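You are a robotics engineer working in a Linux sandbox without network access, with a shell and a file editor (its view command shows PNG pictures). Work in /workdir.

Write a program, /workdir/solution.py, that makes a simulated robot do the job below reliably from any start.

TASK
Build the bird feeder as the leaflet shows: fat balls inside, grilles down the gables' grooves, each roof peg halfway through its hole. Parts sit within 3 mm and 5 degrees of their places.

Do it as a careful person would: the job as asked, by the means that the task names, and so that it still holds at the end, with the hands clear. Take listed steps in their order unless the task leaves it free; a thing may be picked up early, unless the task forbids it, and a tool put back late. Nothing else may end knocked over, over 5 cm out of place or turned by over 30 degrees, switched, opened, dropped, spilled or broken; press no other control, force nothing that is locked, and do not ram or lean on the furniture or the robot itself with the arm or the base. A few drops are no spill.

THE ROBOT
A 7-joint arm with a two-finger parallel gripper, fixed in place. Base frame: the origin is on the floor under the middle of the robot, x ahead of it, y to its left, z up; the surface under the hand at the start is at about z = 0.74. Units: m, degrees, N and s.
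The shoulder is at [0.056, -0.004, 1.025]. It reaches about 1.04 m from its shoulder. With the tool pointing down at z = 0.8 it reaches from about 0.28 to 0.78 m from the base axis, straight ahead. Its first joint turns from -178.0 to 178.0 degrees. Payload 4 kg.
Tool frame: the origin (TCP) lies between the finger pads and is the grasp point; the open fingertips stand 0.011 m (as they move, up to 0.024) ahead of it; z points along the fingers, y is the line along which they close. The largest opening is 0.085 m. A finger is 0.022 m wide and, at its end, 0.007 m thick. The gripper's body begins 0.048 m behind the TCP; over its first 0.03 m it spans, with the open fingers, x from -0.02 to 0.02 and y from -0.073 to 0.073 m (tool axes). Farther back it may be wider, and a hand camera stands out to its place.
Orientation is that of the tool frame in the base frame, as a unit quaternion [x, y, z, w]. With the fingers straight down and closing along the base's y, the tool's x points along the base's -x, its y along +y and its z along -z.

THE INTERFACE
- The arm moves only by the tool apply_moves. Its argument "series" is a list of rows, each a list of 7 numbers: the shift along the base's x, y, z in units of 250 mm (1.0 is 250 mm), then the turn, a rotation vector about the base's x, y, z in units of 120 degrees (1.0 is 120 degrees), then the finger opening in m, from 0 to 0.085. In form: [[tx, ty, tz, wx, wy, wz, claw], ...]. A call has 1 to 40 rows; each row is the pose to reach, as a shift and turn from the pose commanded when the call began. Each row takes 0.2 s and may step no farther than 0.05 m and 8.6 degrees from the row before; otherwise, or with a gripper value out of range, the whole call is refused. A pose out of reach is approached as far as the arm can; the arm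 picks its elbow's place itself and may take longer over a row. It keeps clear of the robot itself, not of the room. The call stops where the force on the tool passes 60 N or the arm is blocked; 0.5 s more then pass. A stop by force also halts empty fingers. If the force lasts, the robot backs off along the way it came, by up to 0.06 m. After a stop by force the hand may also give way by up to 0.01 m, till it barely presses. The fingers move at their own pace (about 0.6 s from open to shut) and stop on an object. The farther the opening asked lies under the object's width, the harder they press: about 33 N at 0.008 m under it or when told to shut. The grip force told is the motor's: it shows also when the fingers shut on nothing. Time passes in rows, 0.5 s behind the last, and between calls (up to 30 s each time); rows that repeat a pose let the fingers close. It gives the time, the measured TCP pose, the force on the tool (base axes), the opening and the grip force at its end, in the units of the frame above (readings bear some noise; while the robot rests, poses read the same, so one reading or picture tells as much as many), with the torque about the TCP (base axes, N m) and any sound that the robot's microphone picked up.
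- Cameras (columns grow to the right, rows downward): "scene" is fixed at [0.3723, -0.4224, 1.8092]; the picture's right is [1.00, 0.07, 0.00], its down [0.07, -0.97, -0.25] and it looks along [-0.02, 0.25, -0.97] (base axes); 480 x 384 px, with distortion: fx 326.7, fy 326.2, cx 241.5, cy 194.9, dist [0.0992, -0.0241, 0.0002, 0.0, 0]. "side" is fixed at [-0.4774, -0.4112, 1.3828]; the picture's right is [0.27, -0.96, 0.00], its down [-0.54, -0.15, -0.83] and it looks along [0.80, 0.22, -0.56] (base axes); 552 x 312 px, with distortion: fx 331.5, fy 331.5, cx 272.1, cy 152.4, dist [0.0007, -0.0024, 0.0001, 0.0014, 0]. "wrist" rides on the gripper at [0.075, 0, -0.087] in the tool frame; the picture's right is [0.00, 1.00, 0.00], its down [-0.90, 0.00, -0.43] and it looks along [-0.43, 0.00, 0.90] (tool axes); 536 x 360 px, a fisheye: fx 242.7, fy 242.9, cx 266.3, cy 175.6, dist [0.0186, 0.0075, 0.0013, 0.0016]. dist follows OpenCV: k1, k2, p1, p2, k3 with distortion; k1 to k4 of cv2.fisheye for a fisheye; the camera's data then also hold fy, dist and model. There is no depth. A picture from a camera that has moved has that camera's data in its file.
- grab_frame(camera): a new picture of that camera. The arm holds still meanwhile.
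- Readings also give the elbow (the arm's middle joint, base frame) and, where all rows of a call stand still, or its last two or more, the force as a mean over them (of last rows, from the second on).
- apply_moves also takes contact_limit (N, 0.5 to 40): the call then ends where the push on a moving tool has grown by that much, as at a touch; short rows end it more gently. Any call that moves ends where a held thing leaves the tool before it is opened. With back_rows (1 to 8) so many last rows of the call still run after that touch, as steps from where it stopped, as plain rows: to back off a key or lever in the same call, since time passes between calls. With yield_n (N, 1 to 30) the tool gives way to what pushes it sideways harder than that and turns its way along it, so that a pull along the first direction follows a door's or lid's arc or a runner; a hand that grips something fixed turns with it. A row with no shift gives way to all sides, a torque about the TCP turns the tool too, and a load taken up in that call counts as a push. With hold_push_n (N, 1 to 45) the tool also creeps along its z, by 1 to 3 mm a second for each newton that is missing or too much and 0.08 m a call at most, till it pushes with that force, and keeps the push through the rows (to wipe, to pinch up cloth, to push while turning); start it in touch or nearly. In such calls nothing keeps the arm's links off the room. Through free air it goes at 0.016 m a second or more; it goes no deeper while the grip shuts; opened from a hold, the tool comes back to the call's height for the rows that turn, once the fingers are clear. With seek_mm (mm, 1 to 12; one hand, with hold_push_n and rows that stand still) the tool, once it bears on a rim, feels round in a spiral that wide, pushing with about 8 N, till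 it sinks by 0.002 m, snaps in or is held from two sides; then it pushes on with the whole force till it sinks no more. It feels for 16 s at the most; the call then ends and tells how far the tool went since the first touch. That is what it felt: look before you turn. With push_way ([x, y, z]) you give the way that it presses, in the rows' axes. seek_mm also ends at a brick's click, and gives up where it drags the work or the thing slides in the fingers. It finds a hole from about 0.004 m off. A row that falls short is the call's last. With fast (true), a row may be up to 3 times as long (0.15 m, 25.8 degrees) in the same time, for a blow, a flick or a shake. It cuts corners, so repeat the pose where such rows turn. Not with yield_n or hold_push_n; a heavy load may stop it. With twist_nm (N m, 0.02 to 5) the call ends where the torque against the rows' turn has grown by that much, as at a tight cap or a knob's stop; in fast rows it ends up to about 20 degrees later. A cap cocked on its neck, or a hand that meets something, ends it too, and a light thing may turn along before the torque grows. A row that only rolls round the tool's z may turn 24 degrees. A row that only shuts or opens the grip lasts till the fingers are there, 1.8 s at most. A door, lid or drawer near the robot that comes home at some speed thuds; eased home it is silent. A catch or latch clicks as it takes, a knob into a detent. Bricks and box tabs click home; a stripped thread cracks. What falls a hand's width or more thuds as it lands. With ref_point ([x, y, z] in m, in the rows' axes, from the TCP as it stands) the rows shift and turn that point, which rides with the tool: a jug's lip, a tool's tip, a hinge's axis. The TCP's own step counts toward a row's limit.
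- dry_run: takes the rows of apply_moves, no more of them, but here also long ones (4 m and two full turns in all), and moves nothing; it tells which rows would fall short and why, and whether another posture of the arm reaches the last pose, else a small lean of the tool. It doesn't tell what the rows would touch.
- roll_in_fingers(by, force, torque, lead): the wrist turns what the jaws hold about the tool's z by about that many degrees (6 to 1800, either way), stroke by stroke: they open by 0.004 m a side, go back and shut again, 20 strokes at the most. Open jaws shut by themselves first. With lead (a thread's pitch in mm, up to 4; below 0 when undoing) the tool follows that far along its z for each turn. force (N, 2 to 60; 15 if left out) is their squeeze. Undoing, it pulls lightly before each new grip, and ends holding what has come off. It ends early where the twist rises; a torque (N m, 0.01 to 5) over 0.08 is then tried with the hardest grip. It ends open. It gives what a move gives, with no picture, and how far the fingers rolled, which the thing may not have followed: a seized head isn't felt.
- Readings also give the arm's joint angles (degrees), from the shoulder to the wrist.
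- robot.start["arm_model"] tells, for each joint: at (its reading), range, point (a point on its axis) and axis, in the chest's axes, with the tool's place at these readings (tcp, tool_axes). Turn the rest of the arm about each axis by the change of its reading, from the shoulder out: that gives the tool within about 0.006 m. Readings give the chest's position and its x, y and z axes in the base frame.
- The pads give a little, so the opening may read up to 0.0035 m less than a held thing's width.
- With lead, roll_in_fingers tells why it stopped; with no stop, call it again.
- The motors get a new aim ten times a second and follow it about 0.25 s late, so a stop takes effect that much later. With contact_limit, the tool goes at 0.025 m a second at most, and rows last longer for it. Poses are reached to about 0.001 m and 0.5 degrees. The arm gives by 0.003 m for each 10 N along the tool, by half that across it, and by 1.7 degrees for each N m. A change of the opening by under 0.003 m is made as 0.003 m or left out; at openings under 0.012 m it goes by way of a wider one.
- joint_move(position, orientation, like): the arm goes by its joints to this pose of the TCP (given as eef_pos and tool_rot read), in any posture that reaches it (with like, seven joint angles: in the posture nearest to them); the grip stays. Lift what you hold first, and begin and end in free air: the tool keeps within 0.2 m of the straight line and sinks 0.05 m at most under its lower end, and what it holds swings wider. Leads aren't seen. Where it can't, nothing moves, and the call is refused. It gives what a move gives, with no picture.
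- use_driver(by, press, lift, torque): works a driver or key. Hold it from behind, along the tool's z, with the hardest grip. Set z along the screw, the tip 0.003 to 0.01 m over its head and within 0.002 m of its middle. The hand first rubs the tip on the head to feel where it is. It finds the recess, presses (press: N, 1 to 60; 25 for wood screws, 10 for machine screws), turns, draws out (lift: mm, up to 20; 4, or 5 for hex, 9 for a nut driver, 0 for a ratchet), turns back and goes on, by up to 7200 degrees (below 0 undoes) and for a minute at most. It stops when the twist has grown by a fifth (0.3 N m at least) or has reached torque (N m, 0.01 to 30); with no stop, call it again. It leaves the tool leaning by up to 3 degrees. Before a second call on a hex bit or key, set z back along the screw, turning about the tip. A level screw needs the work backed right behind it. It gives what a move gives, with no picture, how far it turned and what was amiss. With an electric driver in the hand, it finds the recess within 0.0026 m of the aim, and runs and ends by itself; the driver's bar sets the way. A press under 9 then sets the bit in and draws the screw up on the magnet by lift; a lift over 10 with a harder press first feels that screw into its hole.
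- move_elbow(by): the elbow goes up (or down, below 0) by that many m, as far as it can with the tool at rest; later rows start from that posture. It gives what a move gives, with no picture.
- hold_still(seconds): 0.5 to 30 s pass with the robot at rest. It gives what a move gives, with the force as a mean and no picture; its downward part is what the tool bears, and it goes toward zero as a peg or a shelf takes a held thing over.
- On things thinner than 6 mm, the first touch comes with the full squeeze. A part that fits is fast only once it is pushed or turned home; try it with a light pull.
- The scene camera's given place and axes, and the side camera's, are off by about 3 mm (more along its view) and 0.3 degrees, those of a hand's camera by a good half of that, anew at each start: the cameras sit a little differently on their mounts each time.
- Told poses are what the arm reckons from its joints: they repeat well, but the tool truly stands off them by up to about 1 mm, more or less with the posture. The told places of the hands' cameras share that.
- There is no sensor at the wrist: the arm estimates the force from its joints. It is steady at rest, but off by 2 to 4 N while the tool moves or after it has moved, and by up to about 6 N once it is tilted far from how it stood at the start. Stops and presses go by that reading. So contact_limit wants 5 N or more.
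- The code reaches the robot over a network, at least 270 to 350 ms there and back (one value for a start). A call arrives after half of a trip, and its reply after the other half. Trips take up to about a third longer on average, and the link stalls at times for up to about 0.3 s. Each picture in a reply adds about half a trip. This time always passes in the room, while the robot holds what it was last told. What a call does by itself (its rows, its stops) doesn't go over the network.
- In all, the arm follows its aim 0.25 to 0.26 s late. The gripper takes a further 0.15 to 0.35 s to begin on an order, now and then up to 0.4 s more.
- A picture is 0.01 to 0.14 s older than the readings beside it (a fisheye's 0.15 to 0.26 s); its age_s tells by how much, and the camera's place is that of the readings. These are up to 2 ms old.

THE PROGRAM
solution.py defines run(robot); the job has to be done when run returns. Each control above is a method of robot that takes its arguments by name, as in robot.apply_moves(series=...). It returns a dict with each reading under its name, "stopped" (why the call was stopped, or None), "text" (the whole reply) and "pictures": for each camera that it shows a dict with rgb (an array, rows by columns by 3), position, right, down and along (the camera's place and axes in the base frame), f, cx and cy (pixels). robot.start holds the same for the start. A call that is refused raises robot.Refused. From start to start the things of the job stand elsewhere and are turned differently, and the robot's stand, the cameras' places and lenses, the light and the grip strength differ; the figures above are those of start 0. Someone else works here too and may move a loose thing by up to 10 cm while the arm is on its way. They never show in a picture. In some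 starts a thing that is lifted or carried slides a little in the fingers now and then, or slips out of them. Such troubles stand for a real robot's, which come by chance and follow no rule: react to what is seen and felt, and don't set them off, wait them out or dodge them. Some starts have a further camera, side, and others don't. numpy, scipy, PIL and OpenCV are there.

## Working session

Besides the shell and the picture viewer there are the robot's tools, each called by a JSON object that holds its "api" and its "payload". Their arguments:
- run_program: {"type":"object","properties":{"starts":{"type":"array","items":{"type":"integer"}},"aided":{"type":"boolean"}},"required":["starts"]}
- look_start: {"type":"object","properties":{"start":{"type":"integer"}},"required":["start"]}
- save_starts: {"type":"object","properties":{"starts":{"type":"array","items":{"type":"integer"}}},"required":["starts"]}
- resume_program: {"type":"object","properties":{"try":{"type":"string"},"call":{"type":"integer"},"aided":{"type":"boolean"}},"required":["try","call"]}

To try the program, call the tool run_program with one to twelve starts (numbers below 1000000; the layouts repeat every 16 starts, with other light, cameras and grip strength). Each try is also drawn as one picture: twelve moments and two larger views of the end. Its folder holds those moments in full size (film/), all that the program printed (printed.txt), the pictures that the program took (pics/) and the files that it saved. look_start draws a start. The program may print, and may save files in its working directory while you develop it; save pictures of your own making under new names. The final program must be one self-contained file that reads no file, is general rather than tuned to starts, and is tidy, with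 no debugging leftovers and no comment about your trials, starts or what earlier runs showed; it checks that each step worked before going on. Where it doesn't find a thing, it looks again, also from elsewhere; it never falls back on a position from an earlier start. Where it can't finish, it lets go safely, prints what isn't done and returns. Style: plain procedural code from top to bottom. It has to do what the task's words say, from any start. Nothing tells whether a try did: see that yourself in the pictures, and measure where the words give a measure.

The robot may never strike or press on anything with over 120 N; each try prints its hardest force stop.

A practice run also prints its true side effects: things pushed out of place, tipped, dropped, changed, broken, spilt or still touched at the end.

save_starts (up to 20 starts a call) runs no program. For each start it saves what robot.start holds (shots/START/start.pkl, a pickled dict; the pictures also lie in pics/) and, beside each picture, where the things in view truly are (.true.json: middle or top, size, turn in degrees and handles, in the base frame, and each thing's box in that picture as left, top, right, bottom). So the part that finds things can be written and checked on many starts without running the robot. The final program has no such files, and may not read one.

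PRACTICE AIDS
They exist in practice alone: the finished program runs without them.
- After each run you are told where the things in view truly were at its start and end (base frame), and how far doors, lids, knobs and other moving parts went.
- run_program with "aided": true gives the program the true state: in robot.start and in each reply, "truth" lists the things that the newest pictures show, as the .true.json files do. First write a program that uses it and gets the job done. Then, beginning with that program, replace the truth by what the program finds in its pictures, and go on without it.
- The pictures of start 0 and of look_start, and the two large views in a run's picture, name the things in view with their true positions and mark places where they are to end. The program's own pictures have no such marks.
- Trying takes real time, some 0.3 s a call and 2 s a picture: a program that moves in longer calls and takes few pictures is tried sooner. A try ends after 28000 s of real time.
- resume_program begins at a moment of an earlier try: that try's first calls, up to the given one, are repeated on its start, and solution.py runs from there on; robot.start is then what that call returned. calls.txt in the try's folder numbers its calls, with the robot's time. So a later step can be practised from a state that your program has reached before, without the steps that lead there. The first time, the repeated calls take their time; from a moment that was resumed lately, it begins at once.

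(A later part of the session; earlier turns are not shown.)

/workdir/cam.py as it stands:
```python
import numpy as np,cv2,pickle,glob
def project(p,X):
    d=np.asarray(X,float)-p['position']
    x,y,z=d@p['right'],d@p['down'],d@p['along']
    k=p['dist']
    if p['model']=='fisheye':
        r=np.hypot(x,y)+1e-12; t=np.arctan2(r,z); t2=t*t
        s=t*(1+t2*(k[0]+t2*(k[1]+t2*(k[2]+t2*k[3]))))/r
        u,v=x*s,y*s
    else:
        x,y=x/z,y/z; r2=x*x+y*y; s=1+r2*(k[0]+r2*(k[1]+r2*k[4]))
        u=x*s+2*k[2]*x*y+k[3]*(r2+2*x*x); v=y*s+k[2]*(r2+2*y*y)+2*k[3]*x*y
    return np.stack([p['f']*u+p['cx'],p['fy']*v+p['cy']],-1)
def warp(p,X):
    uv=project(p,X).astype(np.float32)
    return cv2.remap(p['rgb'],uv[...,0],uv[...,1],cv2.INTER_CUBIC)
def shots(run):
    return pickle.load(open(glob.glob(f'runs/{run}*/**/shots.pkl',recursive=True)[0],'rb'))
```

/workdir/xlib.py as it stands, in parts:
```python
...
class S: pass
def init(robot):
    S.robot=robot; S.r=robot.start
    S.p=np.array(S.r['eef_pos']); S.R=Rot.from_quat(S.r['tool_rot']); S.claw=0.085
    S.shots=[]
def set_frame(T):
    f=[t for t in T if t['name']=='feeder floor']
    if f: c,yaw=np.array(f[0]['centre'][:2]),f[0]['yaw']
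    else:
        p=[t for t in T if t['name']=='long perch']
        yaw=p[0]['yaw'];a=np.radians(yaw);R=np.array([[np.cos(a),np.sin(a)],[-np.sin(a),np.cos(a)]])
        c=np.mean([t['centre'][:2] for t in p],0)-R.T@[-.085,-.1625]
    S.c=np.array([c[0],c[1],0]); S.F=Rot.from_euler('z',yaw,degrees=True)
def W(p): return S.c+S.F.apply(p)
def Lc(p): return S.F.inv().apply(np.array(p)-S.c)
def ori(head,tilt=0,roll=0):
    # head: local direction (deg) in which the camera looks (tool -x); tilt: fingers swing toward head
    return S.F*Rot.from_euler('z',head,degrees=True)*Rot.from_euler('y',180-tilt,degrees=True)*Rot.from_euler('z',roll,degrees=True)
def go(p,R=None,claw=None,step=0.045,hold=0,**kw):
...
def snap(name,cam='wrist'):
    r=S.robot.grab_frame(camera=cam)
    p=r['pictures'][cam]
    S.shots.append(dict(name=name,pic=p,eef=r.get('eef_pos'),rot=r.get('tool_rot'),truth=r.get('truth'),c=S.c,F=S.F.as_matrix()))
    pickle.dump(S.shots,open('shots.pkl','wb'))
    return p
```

View /workdir/v/o1.png

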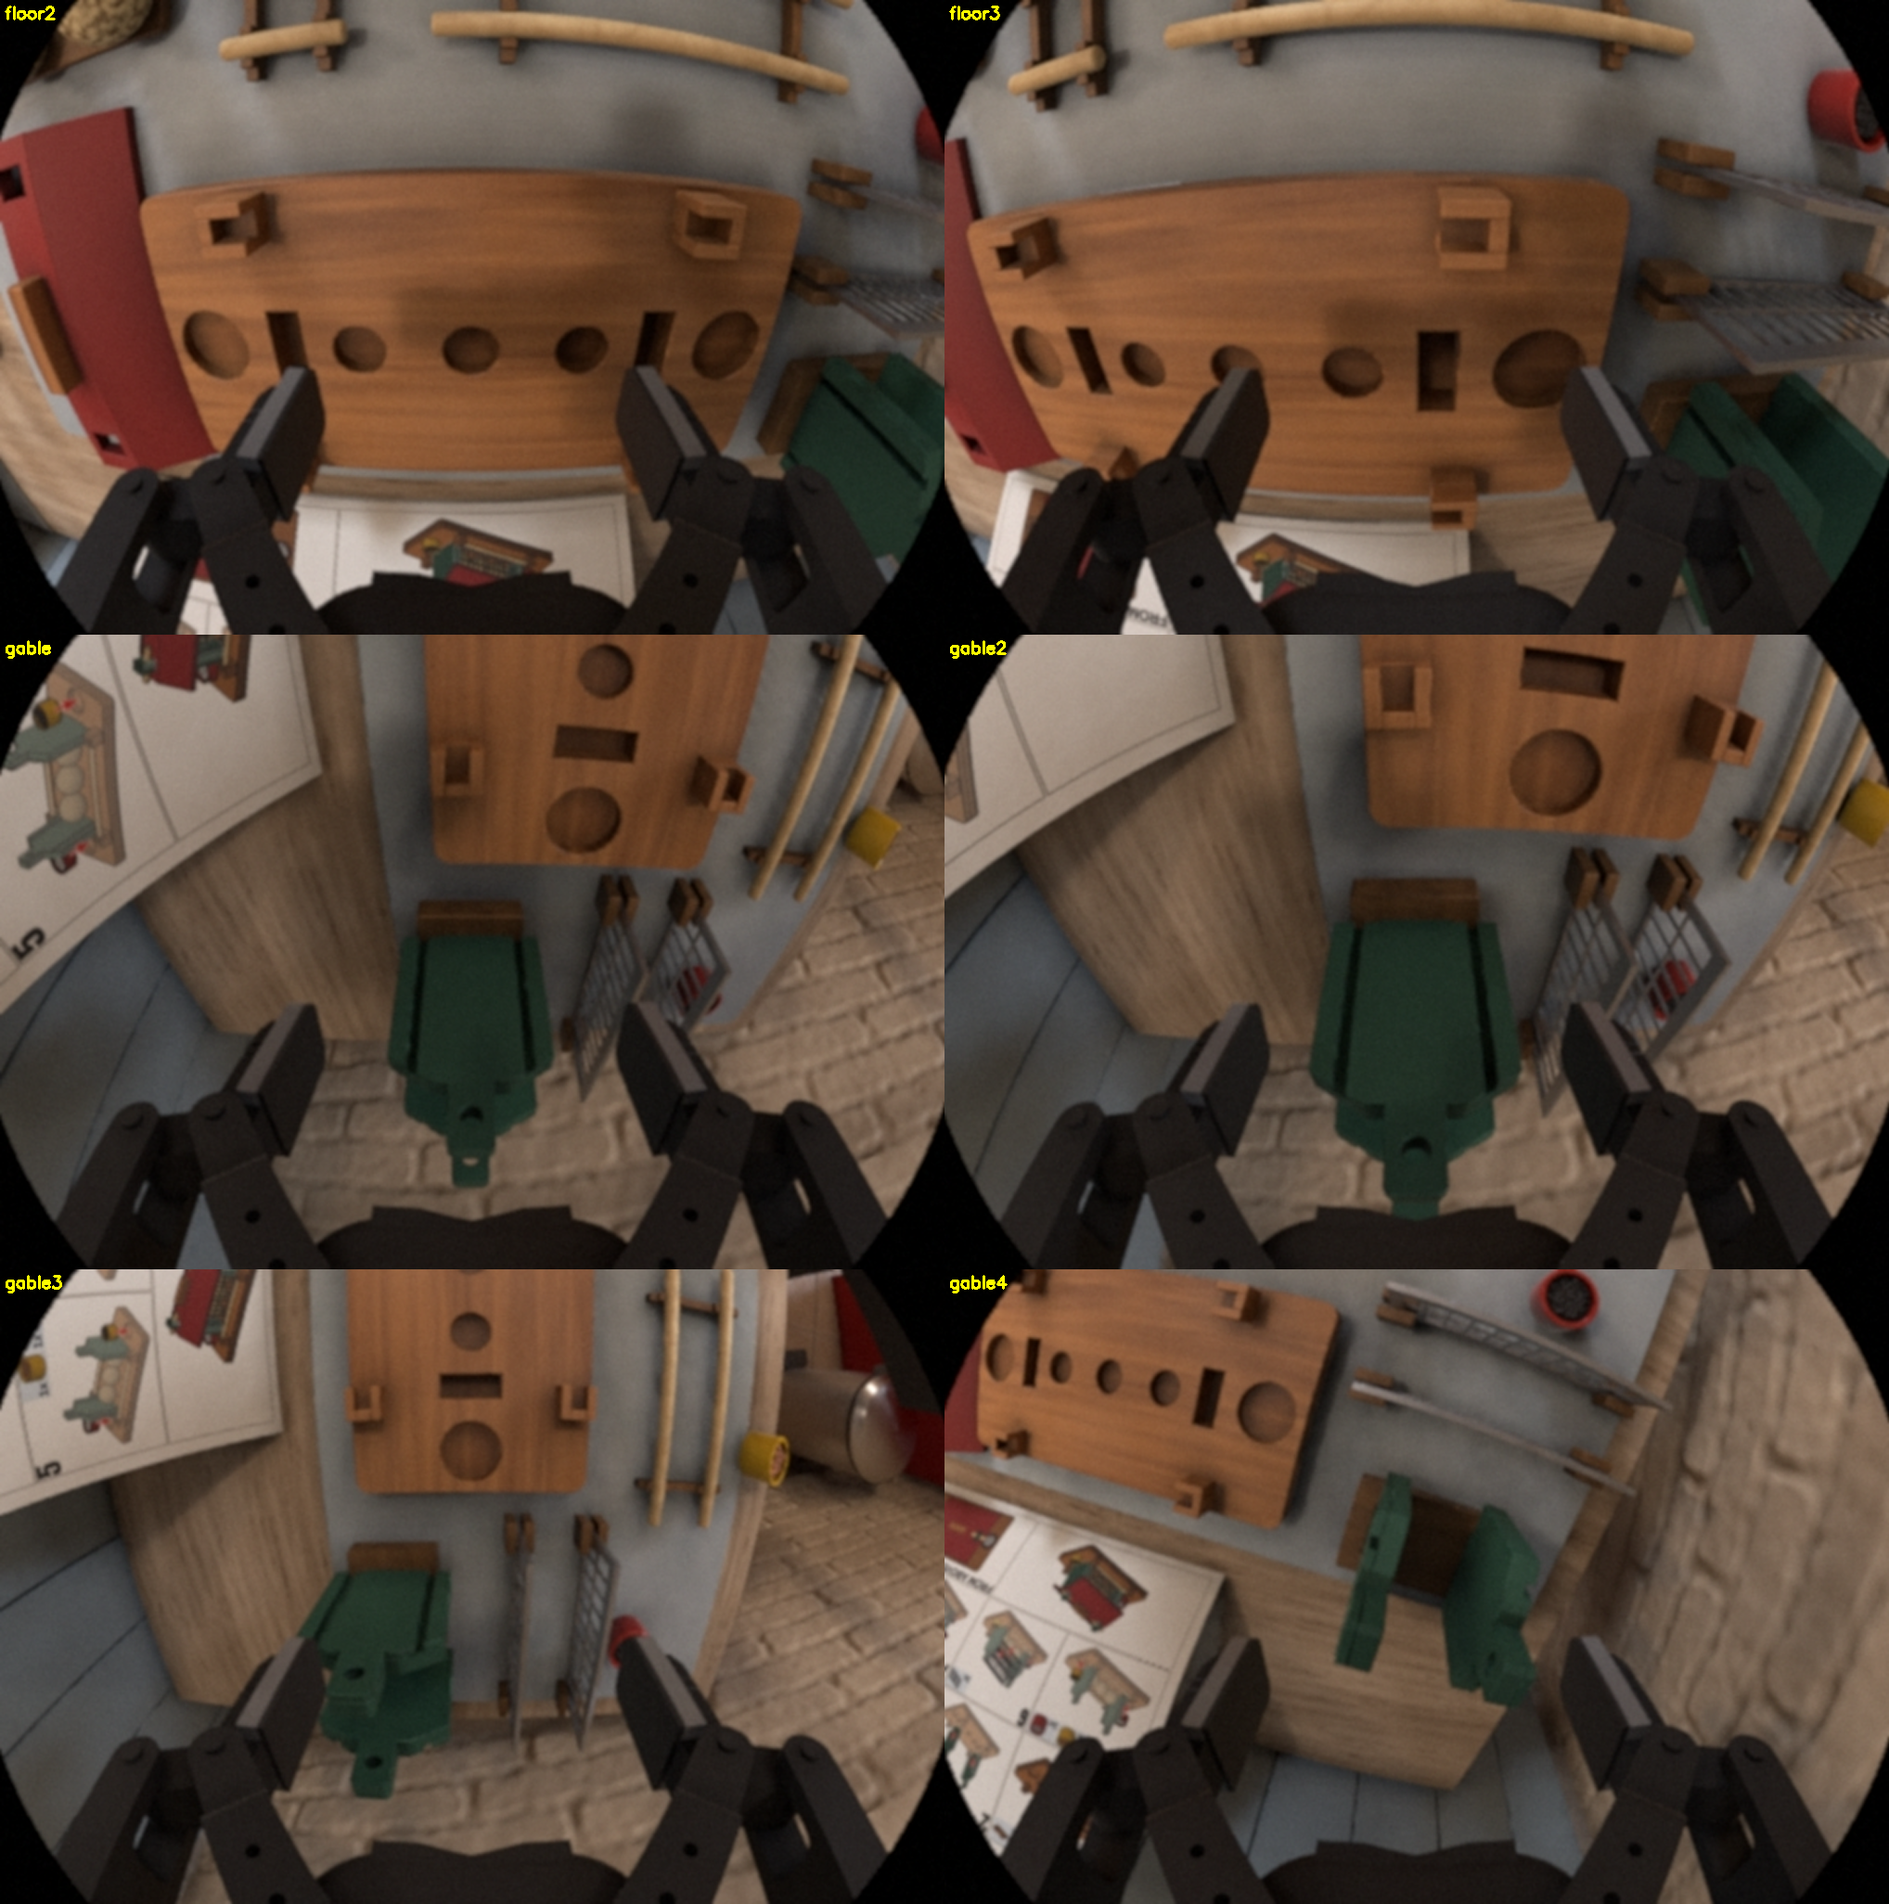

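View /workdir/v/o.png

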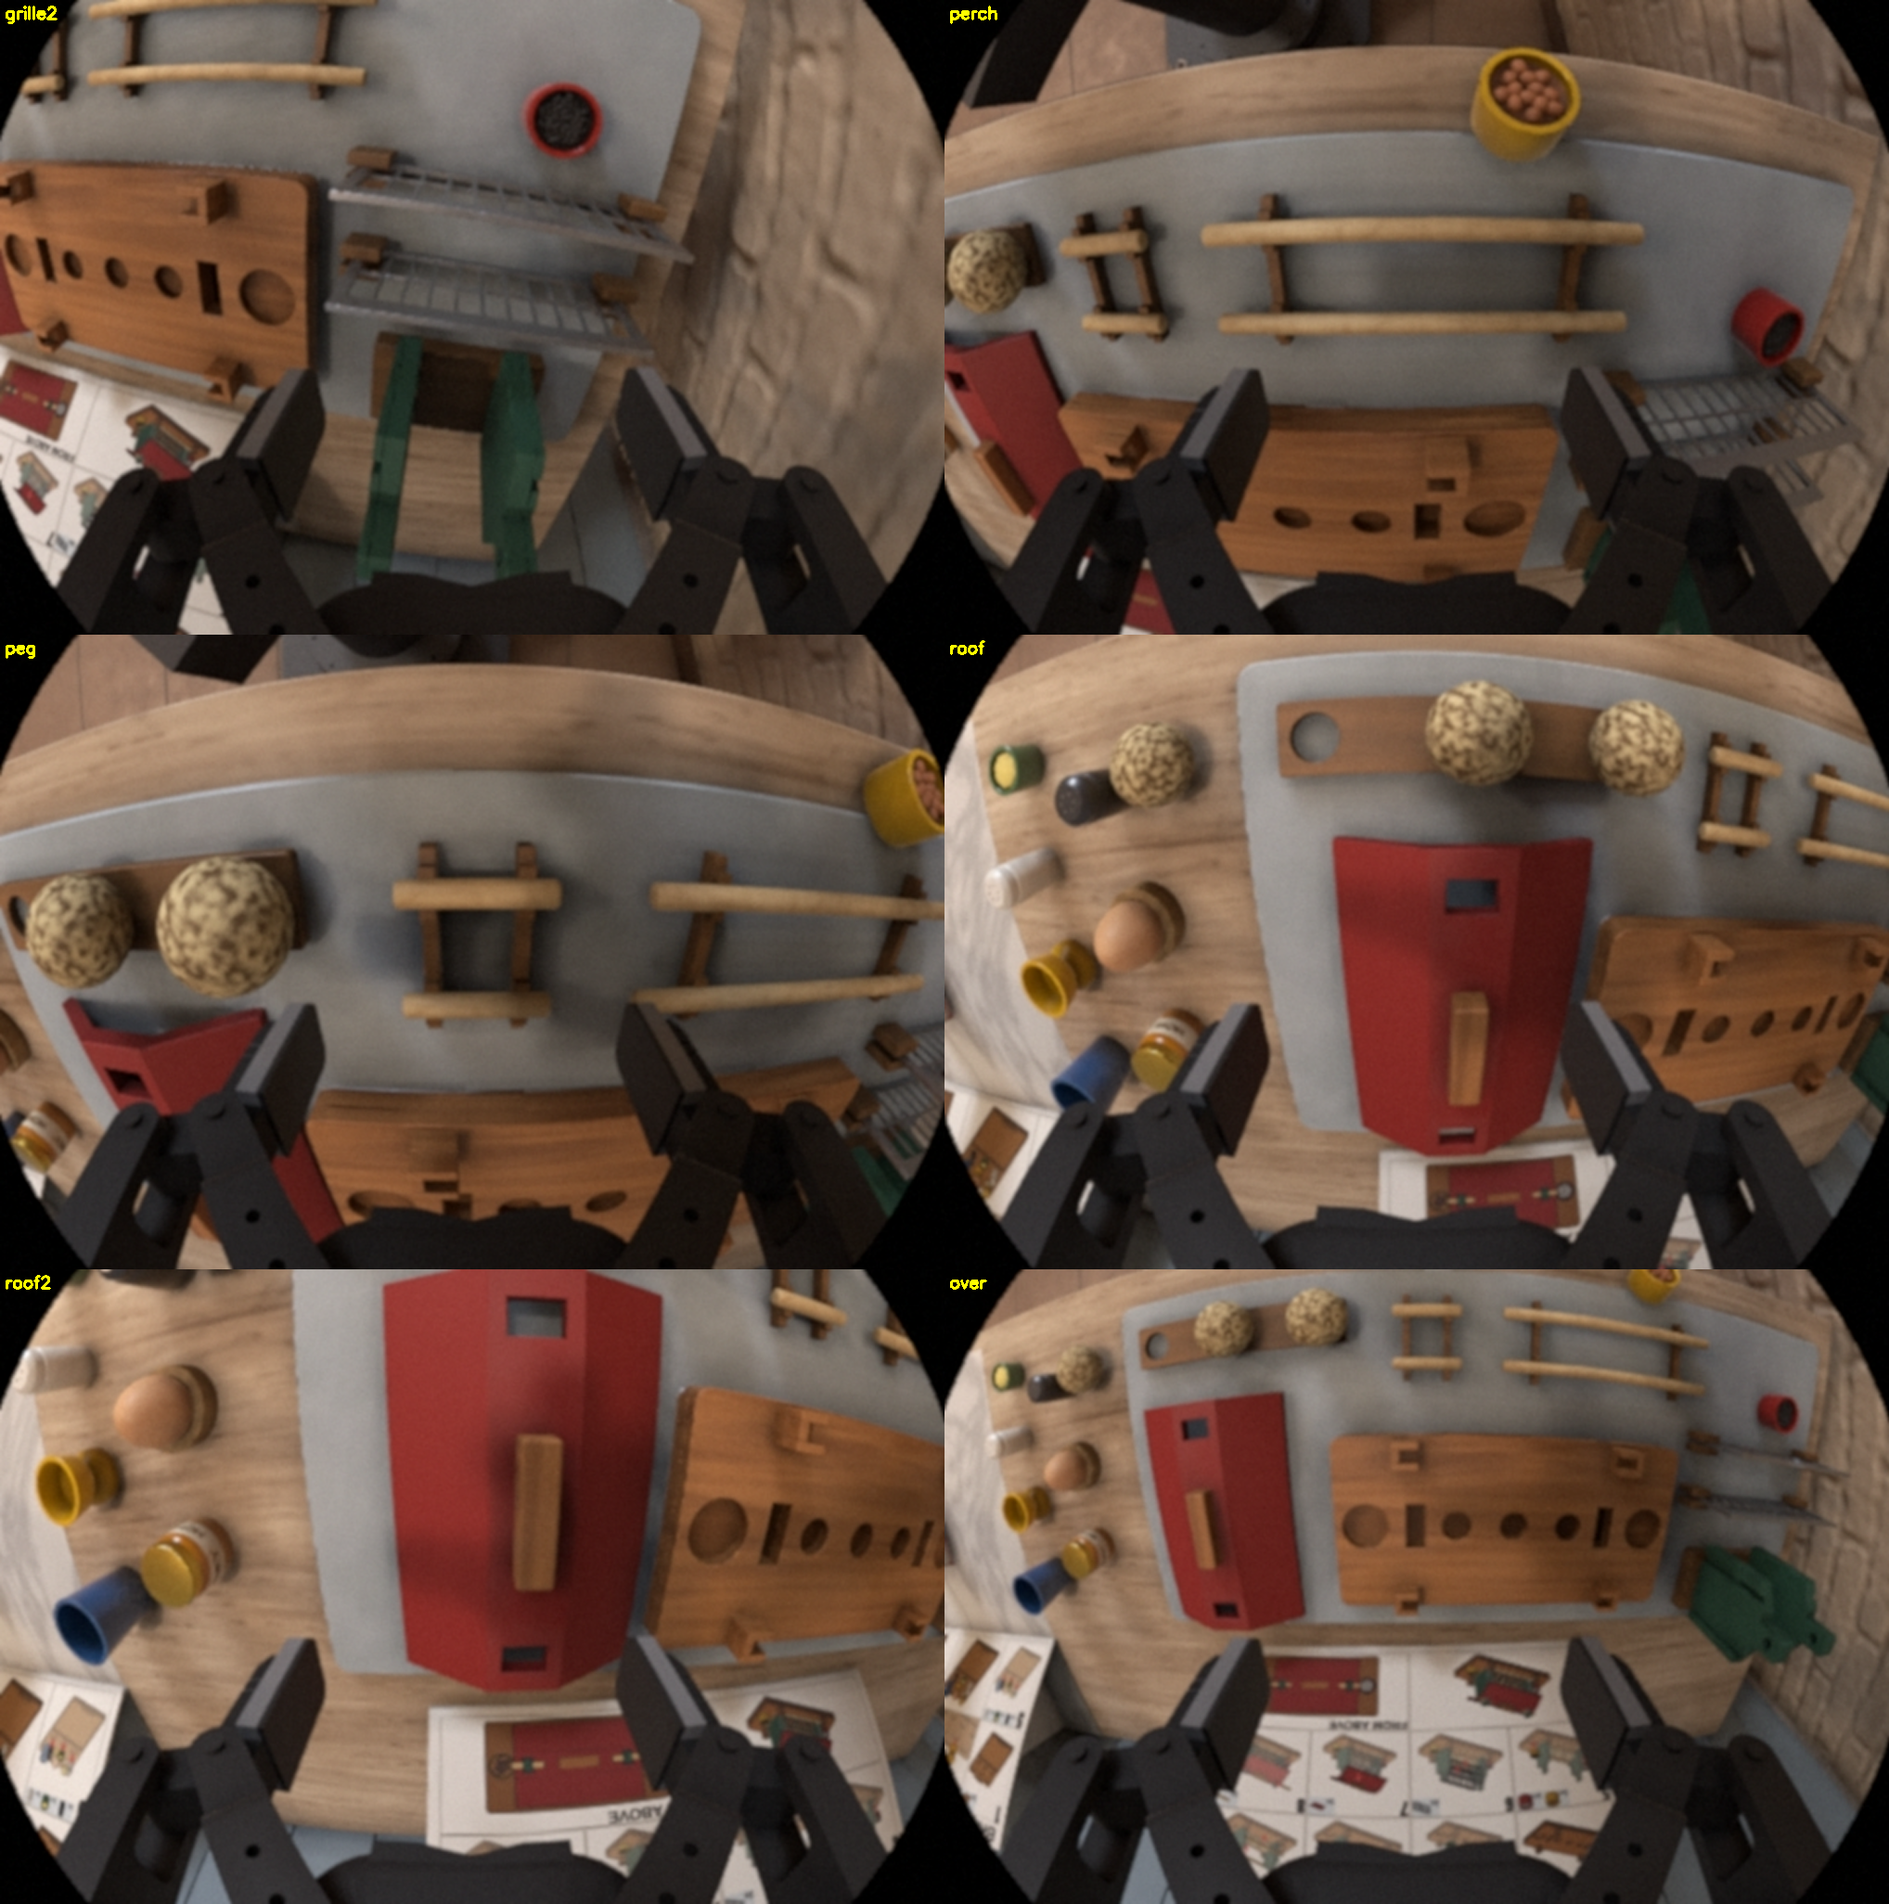

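```bash
cd /workdir; cat >> cam.py <<'E'
def ortho(s,o,ax,ay,xr,yr,res,grid=10,gain=1.0):
    # o,ax,ay in the local frame; ranges in mm
    u,v=np.meshgrid(np.arange(xr[0],xr[1],res),np.arange(yr[1],yr[0],-res))
    X=(np.array(o)+u[...,None]*np.array(ax)+v[...,None]*np.array(ay))/1000
    im=warp(s['pic'],X@s['F'].T+s['c'])[...,::-1]
    im=np.clip(im*float(gain),0,255).astype(np.uint8).copy()
    if grid:
        for g in range(int(np.ceil(xr[0]/grid))*grid,int(xr[1]),grid):
            for h in range(int(np.ceil(yr[0]/grid))*grid,int(yr[1]),grid):
                cv2.circle(im,(int(round((g-xr[0])/res)),int(round((yr[1]-h)/res))),1,(0,255,255),-1)
            if g%(2*grid)==0: cv2.putText(im,str(g),(int((g-xr[0])/res)-10,12),0,0.4,(255,255,255),1)
        for h in range(int(np.ceil(yr[0]/grid))*grid,int(yr[1]),grid):
            if h%(2*grid)==0: cv2.putText(im,str(h),(0,int((yr[1]-h)/res)+4),0,0.4,(255,255,255),1)
    return im
E
python3 -c "
from cam import *
sh=shots('003')
out=[ortho(sh[i],[0,0,z],[1,0,0],[0,1,0],(-170,170),(-90,50),0.25,gain=1.4) for i,z in ((9,776),(10,776))]
cv2.imwrite('v/o.png',np.vstack(out))
"
```

```text
(no output)
```

View /workdir/v/o.png

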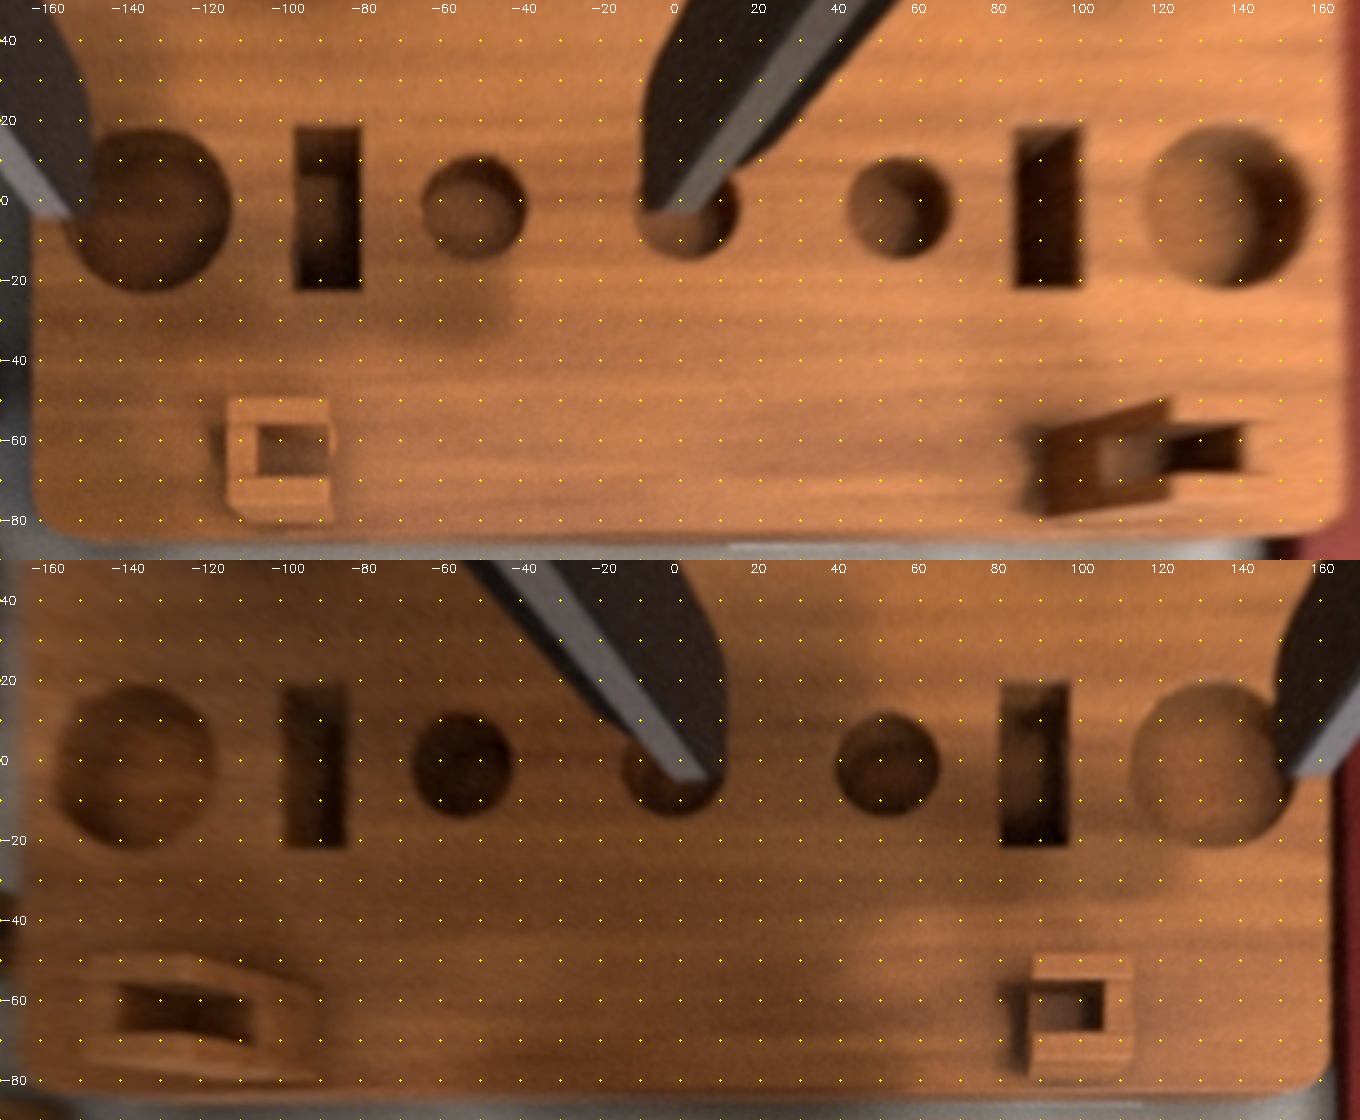

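```bash
cd /workdir; cat >> xlib.py <<'E'
np.set_printoptions(suppress=True,linewidth=200)
def turn(p,h0,h1,tilt=0):
    go(p,ori(h1,tilt))
def home(p,head=270):
    P=W(p); az=np.degrees(np.arctan2(P[1],P[0]-0.06))
    R=ori(head); hb=head+S.F.as_euler('zyx',degrees=True)[0]
    like=[az,25,0,85,0,70,(hb-az)%360-180]
    r=S.robot.joint_move(position=P.tolist(),orientation=R.as_quat().tolist(),like=[float(x) for x in like]); S.r=r
    S.p=P;S.R=R; print(like,r['text'])
E
cat > x2.py <<'E'
def run(robot):
    init(robot); set_frame(robot.start['truth'])
    go([0.05,-0.1,1.1])
    home([0.05,-0.1,1.1])
    snap('over')
    for h in (270,180,270,360):
        go([0,0,0.95],ori(h)); snap(f'f{h}')
        d=np.array([np.cos(np.radians(h)),np.sin(np.radians(h)),0])
        for x in (-0.09,0.09):
            go(np.array([x,0,0.85])+d*0.03,ori(h)); snap(f'f{h}_{x}')
    go([0,0,1.0],ori(270))
    for w in (0.06,0.04,0.02,0.01,0.0):
        go([0,0,1.0],claw=w,hold=4); snap(f'w{w}')
    go([0,0,1.0],claw=0.085)
    go([-0.265,0.03,1.0],ori(270)); snap('g270')
    go([-0.23,0.03,0.95],ori(270)); snap('g270a')
    go([-0.30,0.03,0.95],ori(270)); snap('g270b')
    go([-0.274,-0.07,0.95],ori(270)); snap('gr270')
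    go([-0.2,-0.06,1.0],ori(180)); 
    go([-0.274,-0.062,0.88],ori(180)); snap('gr180')
    go([-0.23,0.06,1.0],ori(180)); 
    go([-0.23,0.06,0.94],ori(180)); snap('g180')
    go([-0.15,0.06,0.95],ori(180,30)); snap('g180b')
    go([-0.15,0.06,0.90],ori(180,50)); snap('g180c')
    go([-0.15,0.0,1.0],ori(180,0)); 
    go([-0.1,-0.162,0.83],ori(180)); snap('p180')
    go([0.06,-0.162,0.81],ori(180)); snap('k180')
    go([0.06,-0.162,0.9],ori(270)); 
    go([0.078,-0.18,0.81],ori(270)); snap('k270')
    go([0.275,-0.05,0.92],ori(270)); snap('r270')
    go([0.275,-0.0,0.92],ori(360)); snap('r360')
    go([0.1,-0.1,1.1],ori(270))
    c=robot.start['pictures']['scene']
    P=c['position']+c['along']*0.36
    for nm,ax in (('x',0),('y',90),('-x',180)):
        z=np.array([c['right'][0],c['right'][1],0]); z=z if z[0]>0 else -z
        y=np.cross(z,[0,0,1]); R=Rot.from_matrix(np.c_[np.cross(y,z),y,z])*Rot.from_euler('z',ax,degrees=True)
        Q=P+z*0.12
        r=robot.joint_move(position=Q.tolist(),orientation=R.as_quat().tolist()); print(r['text']); S.p=Q;S.R=R
        snap('hand'+nm,'scene')
        if ax==0:
            go(Lc(Q),claw=0.01,hold=4); snap('handshut','scene'); go(Lc(Q),claw=0.085,hold=4)
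E
cat xlib.py x2.py > solution.py
```

```text
(no output)
```

{"api": "run_program", "payload": {"starts": [4], "aided": true}}

```text
start 4: the program ran to its end; ended at 143 s after 79 calls; force stops 0; side effects: none; picture: runs/004_start4/film.png
truly, at the start (base frame, m): green gable middle [0.792, -0.12, 0.832], turned -135.0 degrees; wire grille middle [0.706, -0.071, 0.792], turned -135.0 degrees; short roof peg middle [0.383, -0.246, 0.767], turned -135.0 degrees; long perch middle [0.499, -0.131, 0.767], turned -135.0 degrees; sunflower seed cup middle [0.699, 0.095, 0.761], turned 47.0 degrees; green gable middle [0.742, -0.17, 0.832], turned 45.0 degrees; wire grille middle [0.668, -0.033, 0.792], turned -135.0 degrees; short roof peg middle [0.351, -0.214, 0.767], turned -135.0 degrees; long perch middle [0.467, -0.099, 0.767], turned -135.0 degrees; peanut cup middle [0.574, 0.017, 0.767], turned -21.0 degrees; fat ball middle [0.293, -0.279, 0.781], turned -135.0 degrees; fat ball middle [0.216, -0.3, 0.776], turned 124.0 degrees; fat ball middle [0.135, -0.482, 0.764], turned -107.0 degrees; red feeder roof middle [0.306, -0.48, 0.78], turned 42.0 degrees; joinery board middle [0.499, -0.251, 0.759], turned -135.0 degrees; feeder floor middle [0.538, -0.29, 0.776], turned -135.0 degrees
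truly, at the end (base frame, m): green gable middle [0.792, -0.12, 0.832], turned -135.0 degrees; wire grille middle [0.706, -0.071, 0.792], turned -135.0 degrees; short roof peg middle [0.383, -0.246, 0.767], turned -135.0 degrees; long perch middle [0.499, -0.131, 0.767], turned -135.0 degrees; sunflower seed cup middle [0.699, 0.095, 0.761], turned 47.0 degrees; green gable middle [0.742, -0.17, 0.832], turned 45.0 degrees; wire grille middle [0.668, -0.033, 0.792], turned -135.0 degrees; short roof peg middle [0.351, -0.214, 0.767], turned -135.0 degrees; long perch middle [0.467, -0.099, 0.767], turned -135.0 degrees; peanut cup middle [0.574, 0.017, 0.767], turned -21.0 degrees; fat ball middle [0.293, -0.279, 0.781], turned -135.0 degrees; fat ball middle [0.216, -0.3, 0.776], turned 124.0 degrees; fat ball middle [0.135, -0.482, 0.764], turned -107.0 degrees; red feeder roof middle [0.306, -0.48, 0.78], turned 42.0 degrees
-107.2] elbow [ -49. -299. 1315.] []
at [-100.  -162.4  830.6] err [-0.3  0.2  0.6] F [0.5, 0.6, -0.5] w 0.0852 q [3.8, 35.5, 26.1, 104.7, -21.6, 44.6, -101.2] elbow [ -49. -376. 1366.] []
at [  60.  -162.1  810.8] err [-0.1  0.1  0.8] F [0.0, 1.0, -0.7] w 0.0852 q [-16.9, 32.5, 24.3, 116.7, -22.6, 35.4, -78.3] elbow [  30. -339. 1378.] []
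at [  59.8 -161.3  900.7] err [ 0.7 -0.3  0.7] F [-0.1, 1.6, -0.1] w 0.0852 q [-31.0, 21.1, 4.4, 110.2, -2.0, 48.8, -8.5] elbow [ 102. -395. 1417.] []
at [  77.1 -180.   810.3] err [0.6 0.7 0.3] F [-0.2, 0.2, 0.2] w 0.0852 q [-35.0, 29.6, 2.1, 120.0, -2.0, 30.5, -6.5] elbow [ 102. -338. 1391.] []
at [275.6 -49.4 920.9] err [ 0.  -0.8  0.9] F [0.1, 0.2, -1.2] w 0.0852 q [-59.0, 33.8, 3.8, 83.4, -2.4, 62.9, 18.3] elbow [ 195. -317. 1374.] []
at [274.6   0.1 919.6] err [ 0.4  0.3 -0.4] F [-0.1, -1.1, 0.1] w 0.0852 q [-69.1, 41.4, -17.7, 71.5, 12.3, 68.9, 96.4] elbow [ 251. -292. 1341.] []
at [  99.8 -100.2 1101. ] err [0.  0.3 1. ] F [0.8, 0.4, 0.8] w 0.0852 q [-42.4, 17.8, -2.5, 75.0, 1.0, 86.9, -4.9] elbow [ 133. -414. 1425.] []
clock: 124.1
eef_pos: [0.5878, -0.1744, 1.4796]
tool_rot: [0.653, 0.27, 0.653, -0.273]
ft_force: [1.8, 0.8, 1.9]
ft_torque: [-0.42, 0.45, -0.07]
width: 0.0852
finger_force: 0.2
joint angles: [-60.1, 29.2, -18.4, 46.2, -81.3, 91.5, 74.0]
elbow: [0.1572, -0.1791, 1.393]
chest position: [-0.0, 0.0001, 1.0249]
chest axes: [[1.0, 0.0, 0.0], [0.0, 1.0, 0.0], [0.0, 0.0, 1.0]]
at [-117.2  -46.6 1479.5] err [ 0.6 -0.3 -0.5] F [1.8, 0.7, 2.0] w 0.0096 q [-60.1, 29.2, -18.4, 46.2, -81.3, 91.4, 74.4] elbow [ 191. -348. 1393.] []
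at [-117.2  -46.6 1479.5] err [ 0.6 -0.3 -0.5] F [1.6, 0.8, 2.1] w 0.0848 q [-60.1, 29.2, -18.4, 46.2, -81.3, 91.4, 74.4] elbow [ 191. -348. 1393.] []
clock: 136.1
eef_pos: [0.5882, -0.1736, 1.4797]
tool_rot: [-0.652, 0.271, -0.27, 0.655]
ft_force: [2.3, 2.6, 3.6]
ft_torque: [-0.54, 0.68, -0.1]
width: 0.0848
finger_force: 0.0
joint angles: [-56.0, 28.2, -9.0, 47.1, -86.9, 94.0, -15.2]
elbow: [0.1662, -0.1671, 1.396]
chest position: [-0.0, 0.0001, 1.0249]
chest axes: [[1.0, 0.0, 0.0], [0.0, 1.0, 0.0], [0.0, 0.0, 1.0]]
clock: 142.3
eef_pos: [0.5879, -0.1737, 1.4806]
tool_rot: [-0.271, 0.653, 0.271, 0.653]
ft_force: [1.7, 1.8, 3.4]
ft_torque: [-0.62, 0.73, -0.06]
width: 0.0848
finger_force: 0.0
joint angles: [-56.9, 28.4, -11.2, 46.6, -85.6, 93.4, -105.6]
elbow: [0.164, -0.1702, 1.395]
chest position: [-0.0, 0.0001, 1.0249]
chest axes: [[1.0, 0.0, 0.0], [0.0, 1.0, 0.0], [0.0, 0.0, 1.0]]
```

```bash
cd /workdir; grep -v "^chest\|^ft_\|^width\|^finger_f" runs/004_start4/printed.txt | head -24 | cut -c1-200; python3 -c "
from cam import *
from scipy.spatial.transform import Rotation as Rot
sh=shots('004')
print([s['name'] for s in sh])
out=[]
for s in sh[-4:]:
    R=Rot.from_quat(s['rot']).as_matrix()
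    t=dict(s); t['F']=R; t['c']=np.array(s['eef'])
    print(s['name'],(s['pic']['position']-t['c'])@R)
    ay=[0,1,0] if 'handy'!=s['name'] else [1,0,0]
    out.append(ortho(t,[0,0,0],[0,0,1],ay,(-340,40),(-110,130),0.5,gain=1.6))
cv2.imwrite('v/o.png',np.vstack([np.hstack(out[:2]),np.hstack(out[2:])]))
"
```

```text
at [  49.   -99.9 1100.1] err [0.8 0.6 0.1] F [-0.3, 0.4, -0.7] w 0.0852 q [104.3, -52.6, 73.2, 74.9, 55.3, 112.3, 168.1] elbow [ 293. -254. 1285.] []
[np.float64(-34.39749835963778), 25, 0, 85, 0, 70, np.float64(-10.60250164036222)] clock: 12.7
eef_pos: [0.4326, -0.2535, 1.0997]
tool_rot: [0.925, -0.38, 0.0, 0.002]
joint angles: [-33.5, 18.9, 1.2, 73.6, -0.2, 87.5, -10.1]
elbow: [0.1709, -0.0799, 1.4232]
at [  0.1  -0.1 951.1] err [-0.1  0.   1.1] F [0.8, 1.6, 0.2] w 0.0852 q [-30.4, 38.0, 1.7, 69.8, -0.9, 72.2, -13.2] elbow [  73. -291. 1356.] []
at [-89.7 -30.6 850.6] err [-0.6  0.2  0.6] F [-0.7, -0.6, 0.4] w 0.0852 q [-20.6, 44.0, 1.8, 78.1, -1.2, 57.9, -22.7] elbow [  17. -274. 1327.] []
at [ 89.4 -30.  849.8] err [ 0.5  0.4 -0.2] F [0.6, 0.0, 0.2] w 0.0852 q [-40.3, 39.1, -0.1, 88.5, 0.2, 52.4, -5.0] elbow [ 117. -278. 1351.] []
at [  0.3   0.1 950.1] err [-0.1 -0.3  0.1] F [-1.2, 0.5, -0.8] w 0.0852 q [-18.6, 39.0, 24.4, 70.6, -15.7, 73.4, -92.5] elbow [  20. -301. 1350.] []
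at [-120.2    0.1  849. ] err [ 0.2  0.  -1. ] F [-0.8, 0.6, 1.2] w 0.0852 q [-9.0, 50.2, 22.8, 68.2, -19.0, 65.1, -102.8] elbow [ -53. -276. 1292.] []
at [ 60.   -0.4 850. ] err [-0.3  0.3  0. ] F [0.3, 0.7, 1.4] w 0.0852 q [-24.9, 43.7, 22.6, 81.8, -18.6, 58.0, -83.4] elbow [  37. -267. 1327.] []
at [ -0.2  -0.2 950.2] err [0.  0.3 0.2] F [0.2, 0.7, -0.2] w 0.0852 q [-31.2, 38.0, 0.3, 70.0, -0.2, 71.9, -13.3] elbow [  76. -291. 1357.] []
at [-90.2 -29.6 850.2] err [ 0.4 -0.2  0.2] F [1.2, -0.6, 0.4] w 0.0852 q [-21.2, 44.1, 0.7, 78.1, -0.3, 57.7, -23.1] elbow [  20. -273. 1327.] []
at [ 90.3 -30.6 849.6] err [-0.6  0.2 -0.4] F [-0.7, 0.8, 0.6] w 0.0852 q [-40.4, 39.0, 0.2, 88.8, -0.5, 52.0, -4.0] elbow [ 117. -279. 1352.] []
at [  0.3   0.4 949.7] err [ 0.1 -0.5 -0.3] F [0.2, 0.4, 0.3] w 0.0852 q [-43.2, 40.5, -23.4, 68.9, 15.8, 73.7, 65.6] elbow [ 130. -272. 1347.] []
at [-60.3  -0.1 849.7] err [ 0.2  0.3 -0.3] F [-0.4, 0.4, 0.8] w 0.0852 q [-36.0, 48.4, -20.9, 72.7, 17.9, 62.2, 58.2] elbow [  90. -233. 1306.] []
at [120.1  -0.7 850. ] err [-0.5  0.5  0. ] F [-0.4, -0.2, 0.7] w 0.0852 q [-56.9, 44.8, -23.4, 81.4, 19.2, 57.8, 74.4] elbow [ 199. -256. 1325.] []
at [  0.4  -0.4 999.9] err [-0.6  0.  -0.1] F [1.0, 0.5, -1.2] w 0.0852 q [-32.4, 36.4, -1.7, 63.5, 0.8, 80.2, -14.1] elbow [  84. -298. 1363.] []
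at [  0.3  -0.4 999.8] err [-0.5  0.1 -0.2] F [0.9, 0.5, -0.6] w 0.06 q [-32.3, 36.4, -1.7, 63.6, 0.8, 80.0, -14.1] elbow [  84. -298. 1364.] []
at [  0.3  -0.4 999.8] err [-0.5  0.1 -0.2] F [0.9, 0.6, -0.6] w 0.04 q [-32.4, 36.4, -1.7, 63.6, 0.8, 80.0, -14.1] elbow [  84. -298. 1364.] []
at [  0.3  -0.4 999.8] err [-0.5  0.1 -0.2] F [1.0, 0.6, -0.6] w 0.02 q [-32.4, 36.4, -1.7, 63.6, 0.8, 80.0, -14.1] elbow [  84. -298. 1364.] []
at [  0.3  -0.4 999.8] err [-0.5  0.1 -0.2] F [1.0, 0.6, -0.7] w 0.01 q [-32.3, 36.4, -1.7, 63.6, 0.8, 80.0, -14.1] elbow [  84. -298. 1364.] []
at [  0.3  -0.4 999.8] err [-0.5  0.1 -0.2] F [0.9, 0.6, -0.8] w 0.0 q [-32.3, 36.4, -1.7, 63.6, 0.8, 80.0, -14.1] elbow [  84. -298. 1364.] []
['over', 'f270', 'f270_-0.09', 'f270_0.09', 'f180', 'f180_-0.09', 'f180_0.09', 'f270', 'f270_-0.09', 'f270_0.09', 'f360', 'f360_-0.09', 'f360_0.09', 'w0.06', 'w0.04', 'w0.02', 'w0.01', 'w0.0', 'g270', 'g270a', 'g270b', 'gr270', 'gr180', 'g180', 'g180b', 'g180c', 'p180', 'k180', 'k270', 'r270', 'r360', 'handx', 'handshut', 'handy', 'hand-x']Traceback (most recent call last):
  File "<string>", line 8, in <module>
    R=Rot.from_quat(s['rot']).as_matrix()
      ~~~~~~~~~~~~~^^^^^^^^^^
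  File "scipy/spatial/transform/_rotation.pyx", line 1012, in scipy.spatial.transform._rotation.Rotation.from_quat
  File "scipy/spatial/transform/_rotation.pyx", line 850, in scipy.spatial.transform._rotation.Rotation.__init__
ValueError: Expected `quat` to have shape (4,) or (N, 4), got ().
```

View /workdir/v/o.png

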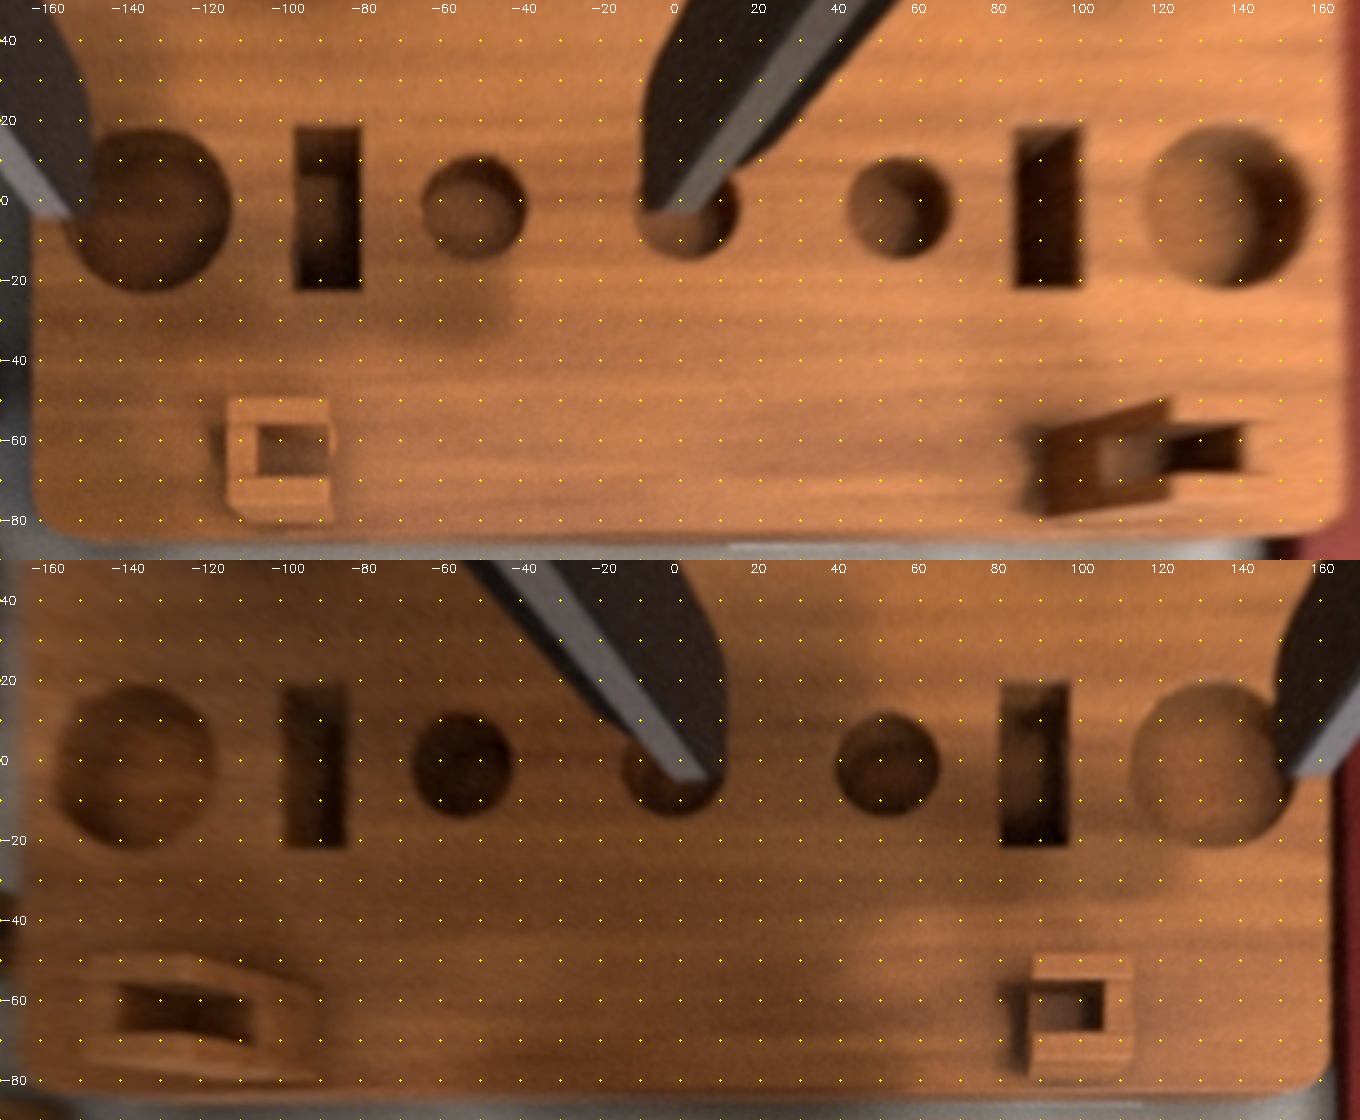

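```bash
cd /workdir; python3 -c "
from cam import *
from scipy.spatial.transform import Rotation as Rot
sh=shots('004')
out=[]
Q=[([0.5878, -0.1744, 1.4796],[0.653, 0.27, 0.653, -0.273])]*2+[([0.5882, -0.1736, 1.4797],[-0.652, 0.271, -0.27, 0.655]),([0.5879, -0.1737, 1.4806],[-0.271, 0.653, 0.271, 0.653])]
for s,(p,q) in zip(sh[-4:],Q):
    R=Rot.from_quat(q).as_matrix()
    t=dict(s); t['F']=R; t['c']=np.array(p)
    print(s['name'],(s['pic']['position']-t['c'])@R)
    ay=[0,1,0] if 'handy'!=s['name'] else [1,0,0]
    out.append(ortho(t,[0,0,0],[0,0,1],ay,(-340,40),(-110,130),0.5,gain=1.6))
cv2.imwrite('v/o.png',np.vstack([np.hstack(out[:2]),np.hstack(out[2:])]))
"
```

```text
handx [ 0.36042799  0.00945264 -0.1152666 ]
handshut [ 0.36042799  0.00945264 -0.1152666 ]
handy [ 0.01034243 -0.36052397 -0.11546096]
hand-x [-0.3592     -0.01143881 -0.11640539]
```

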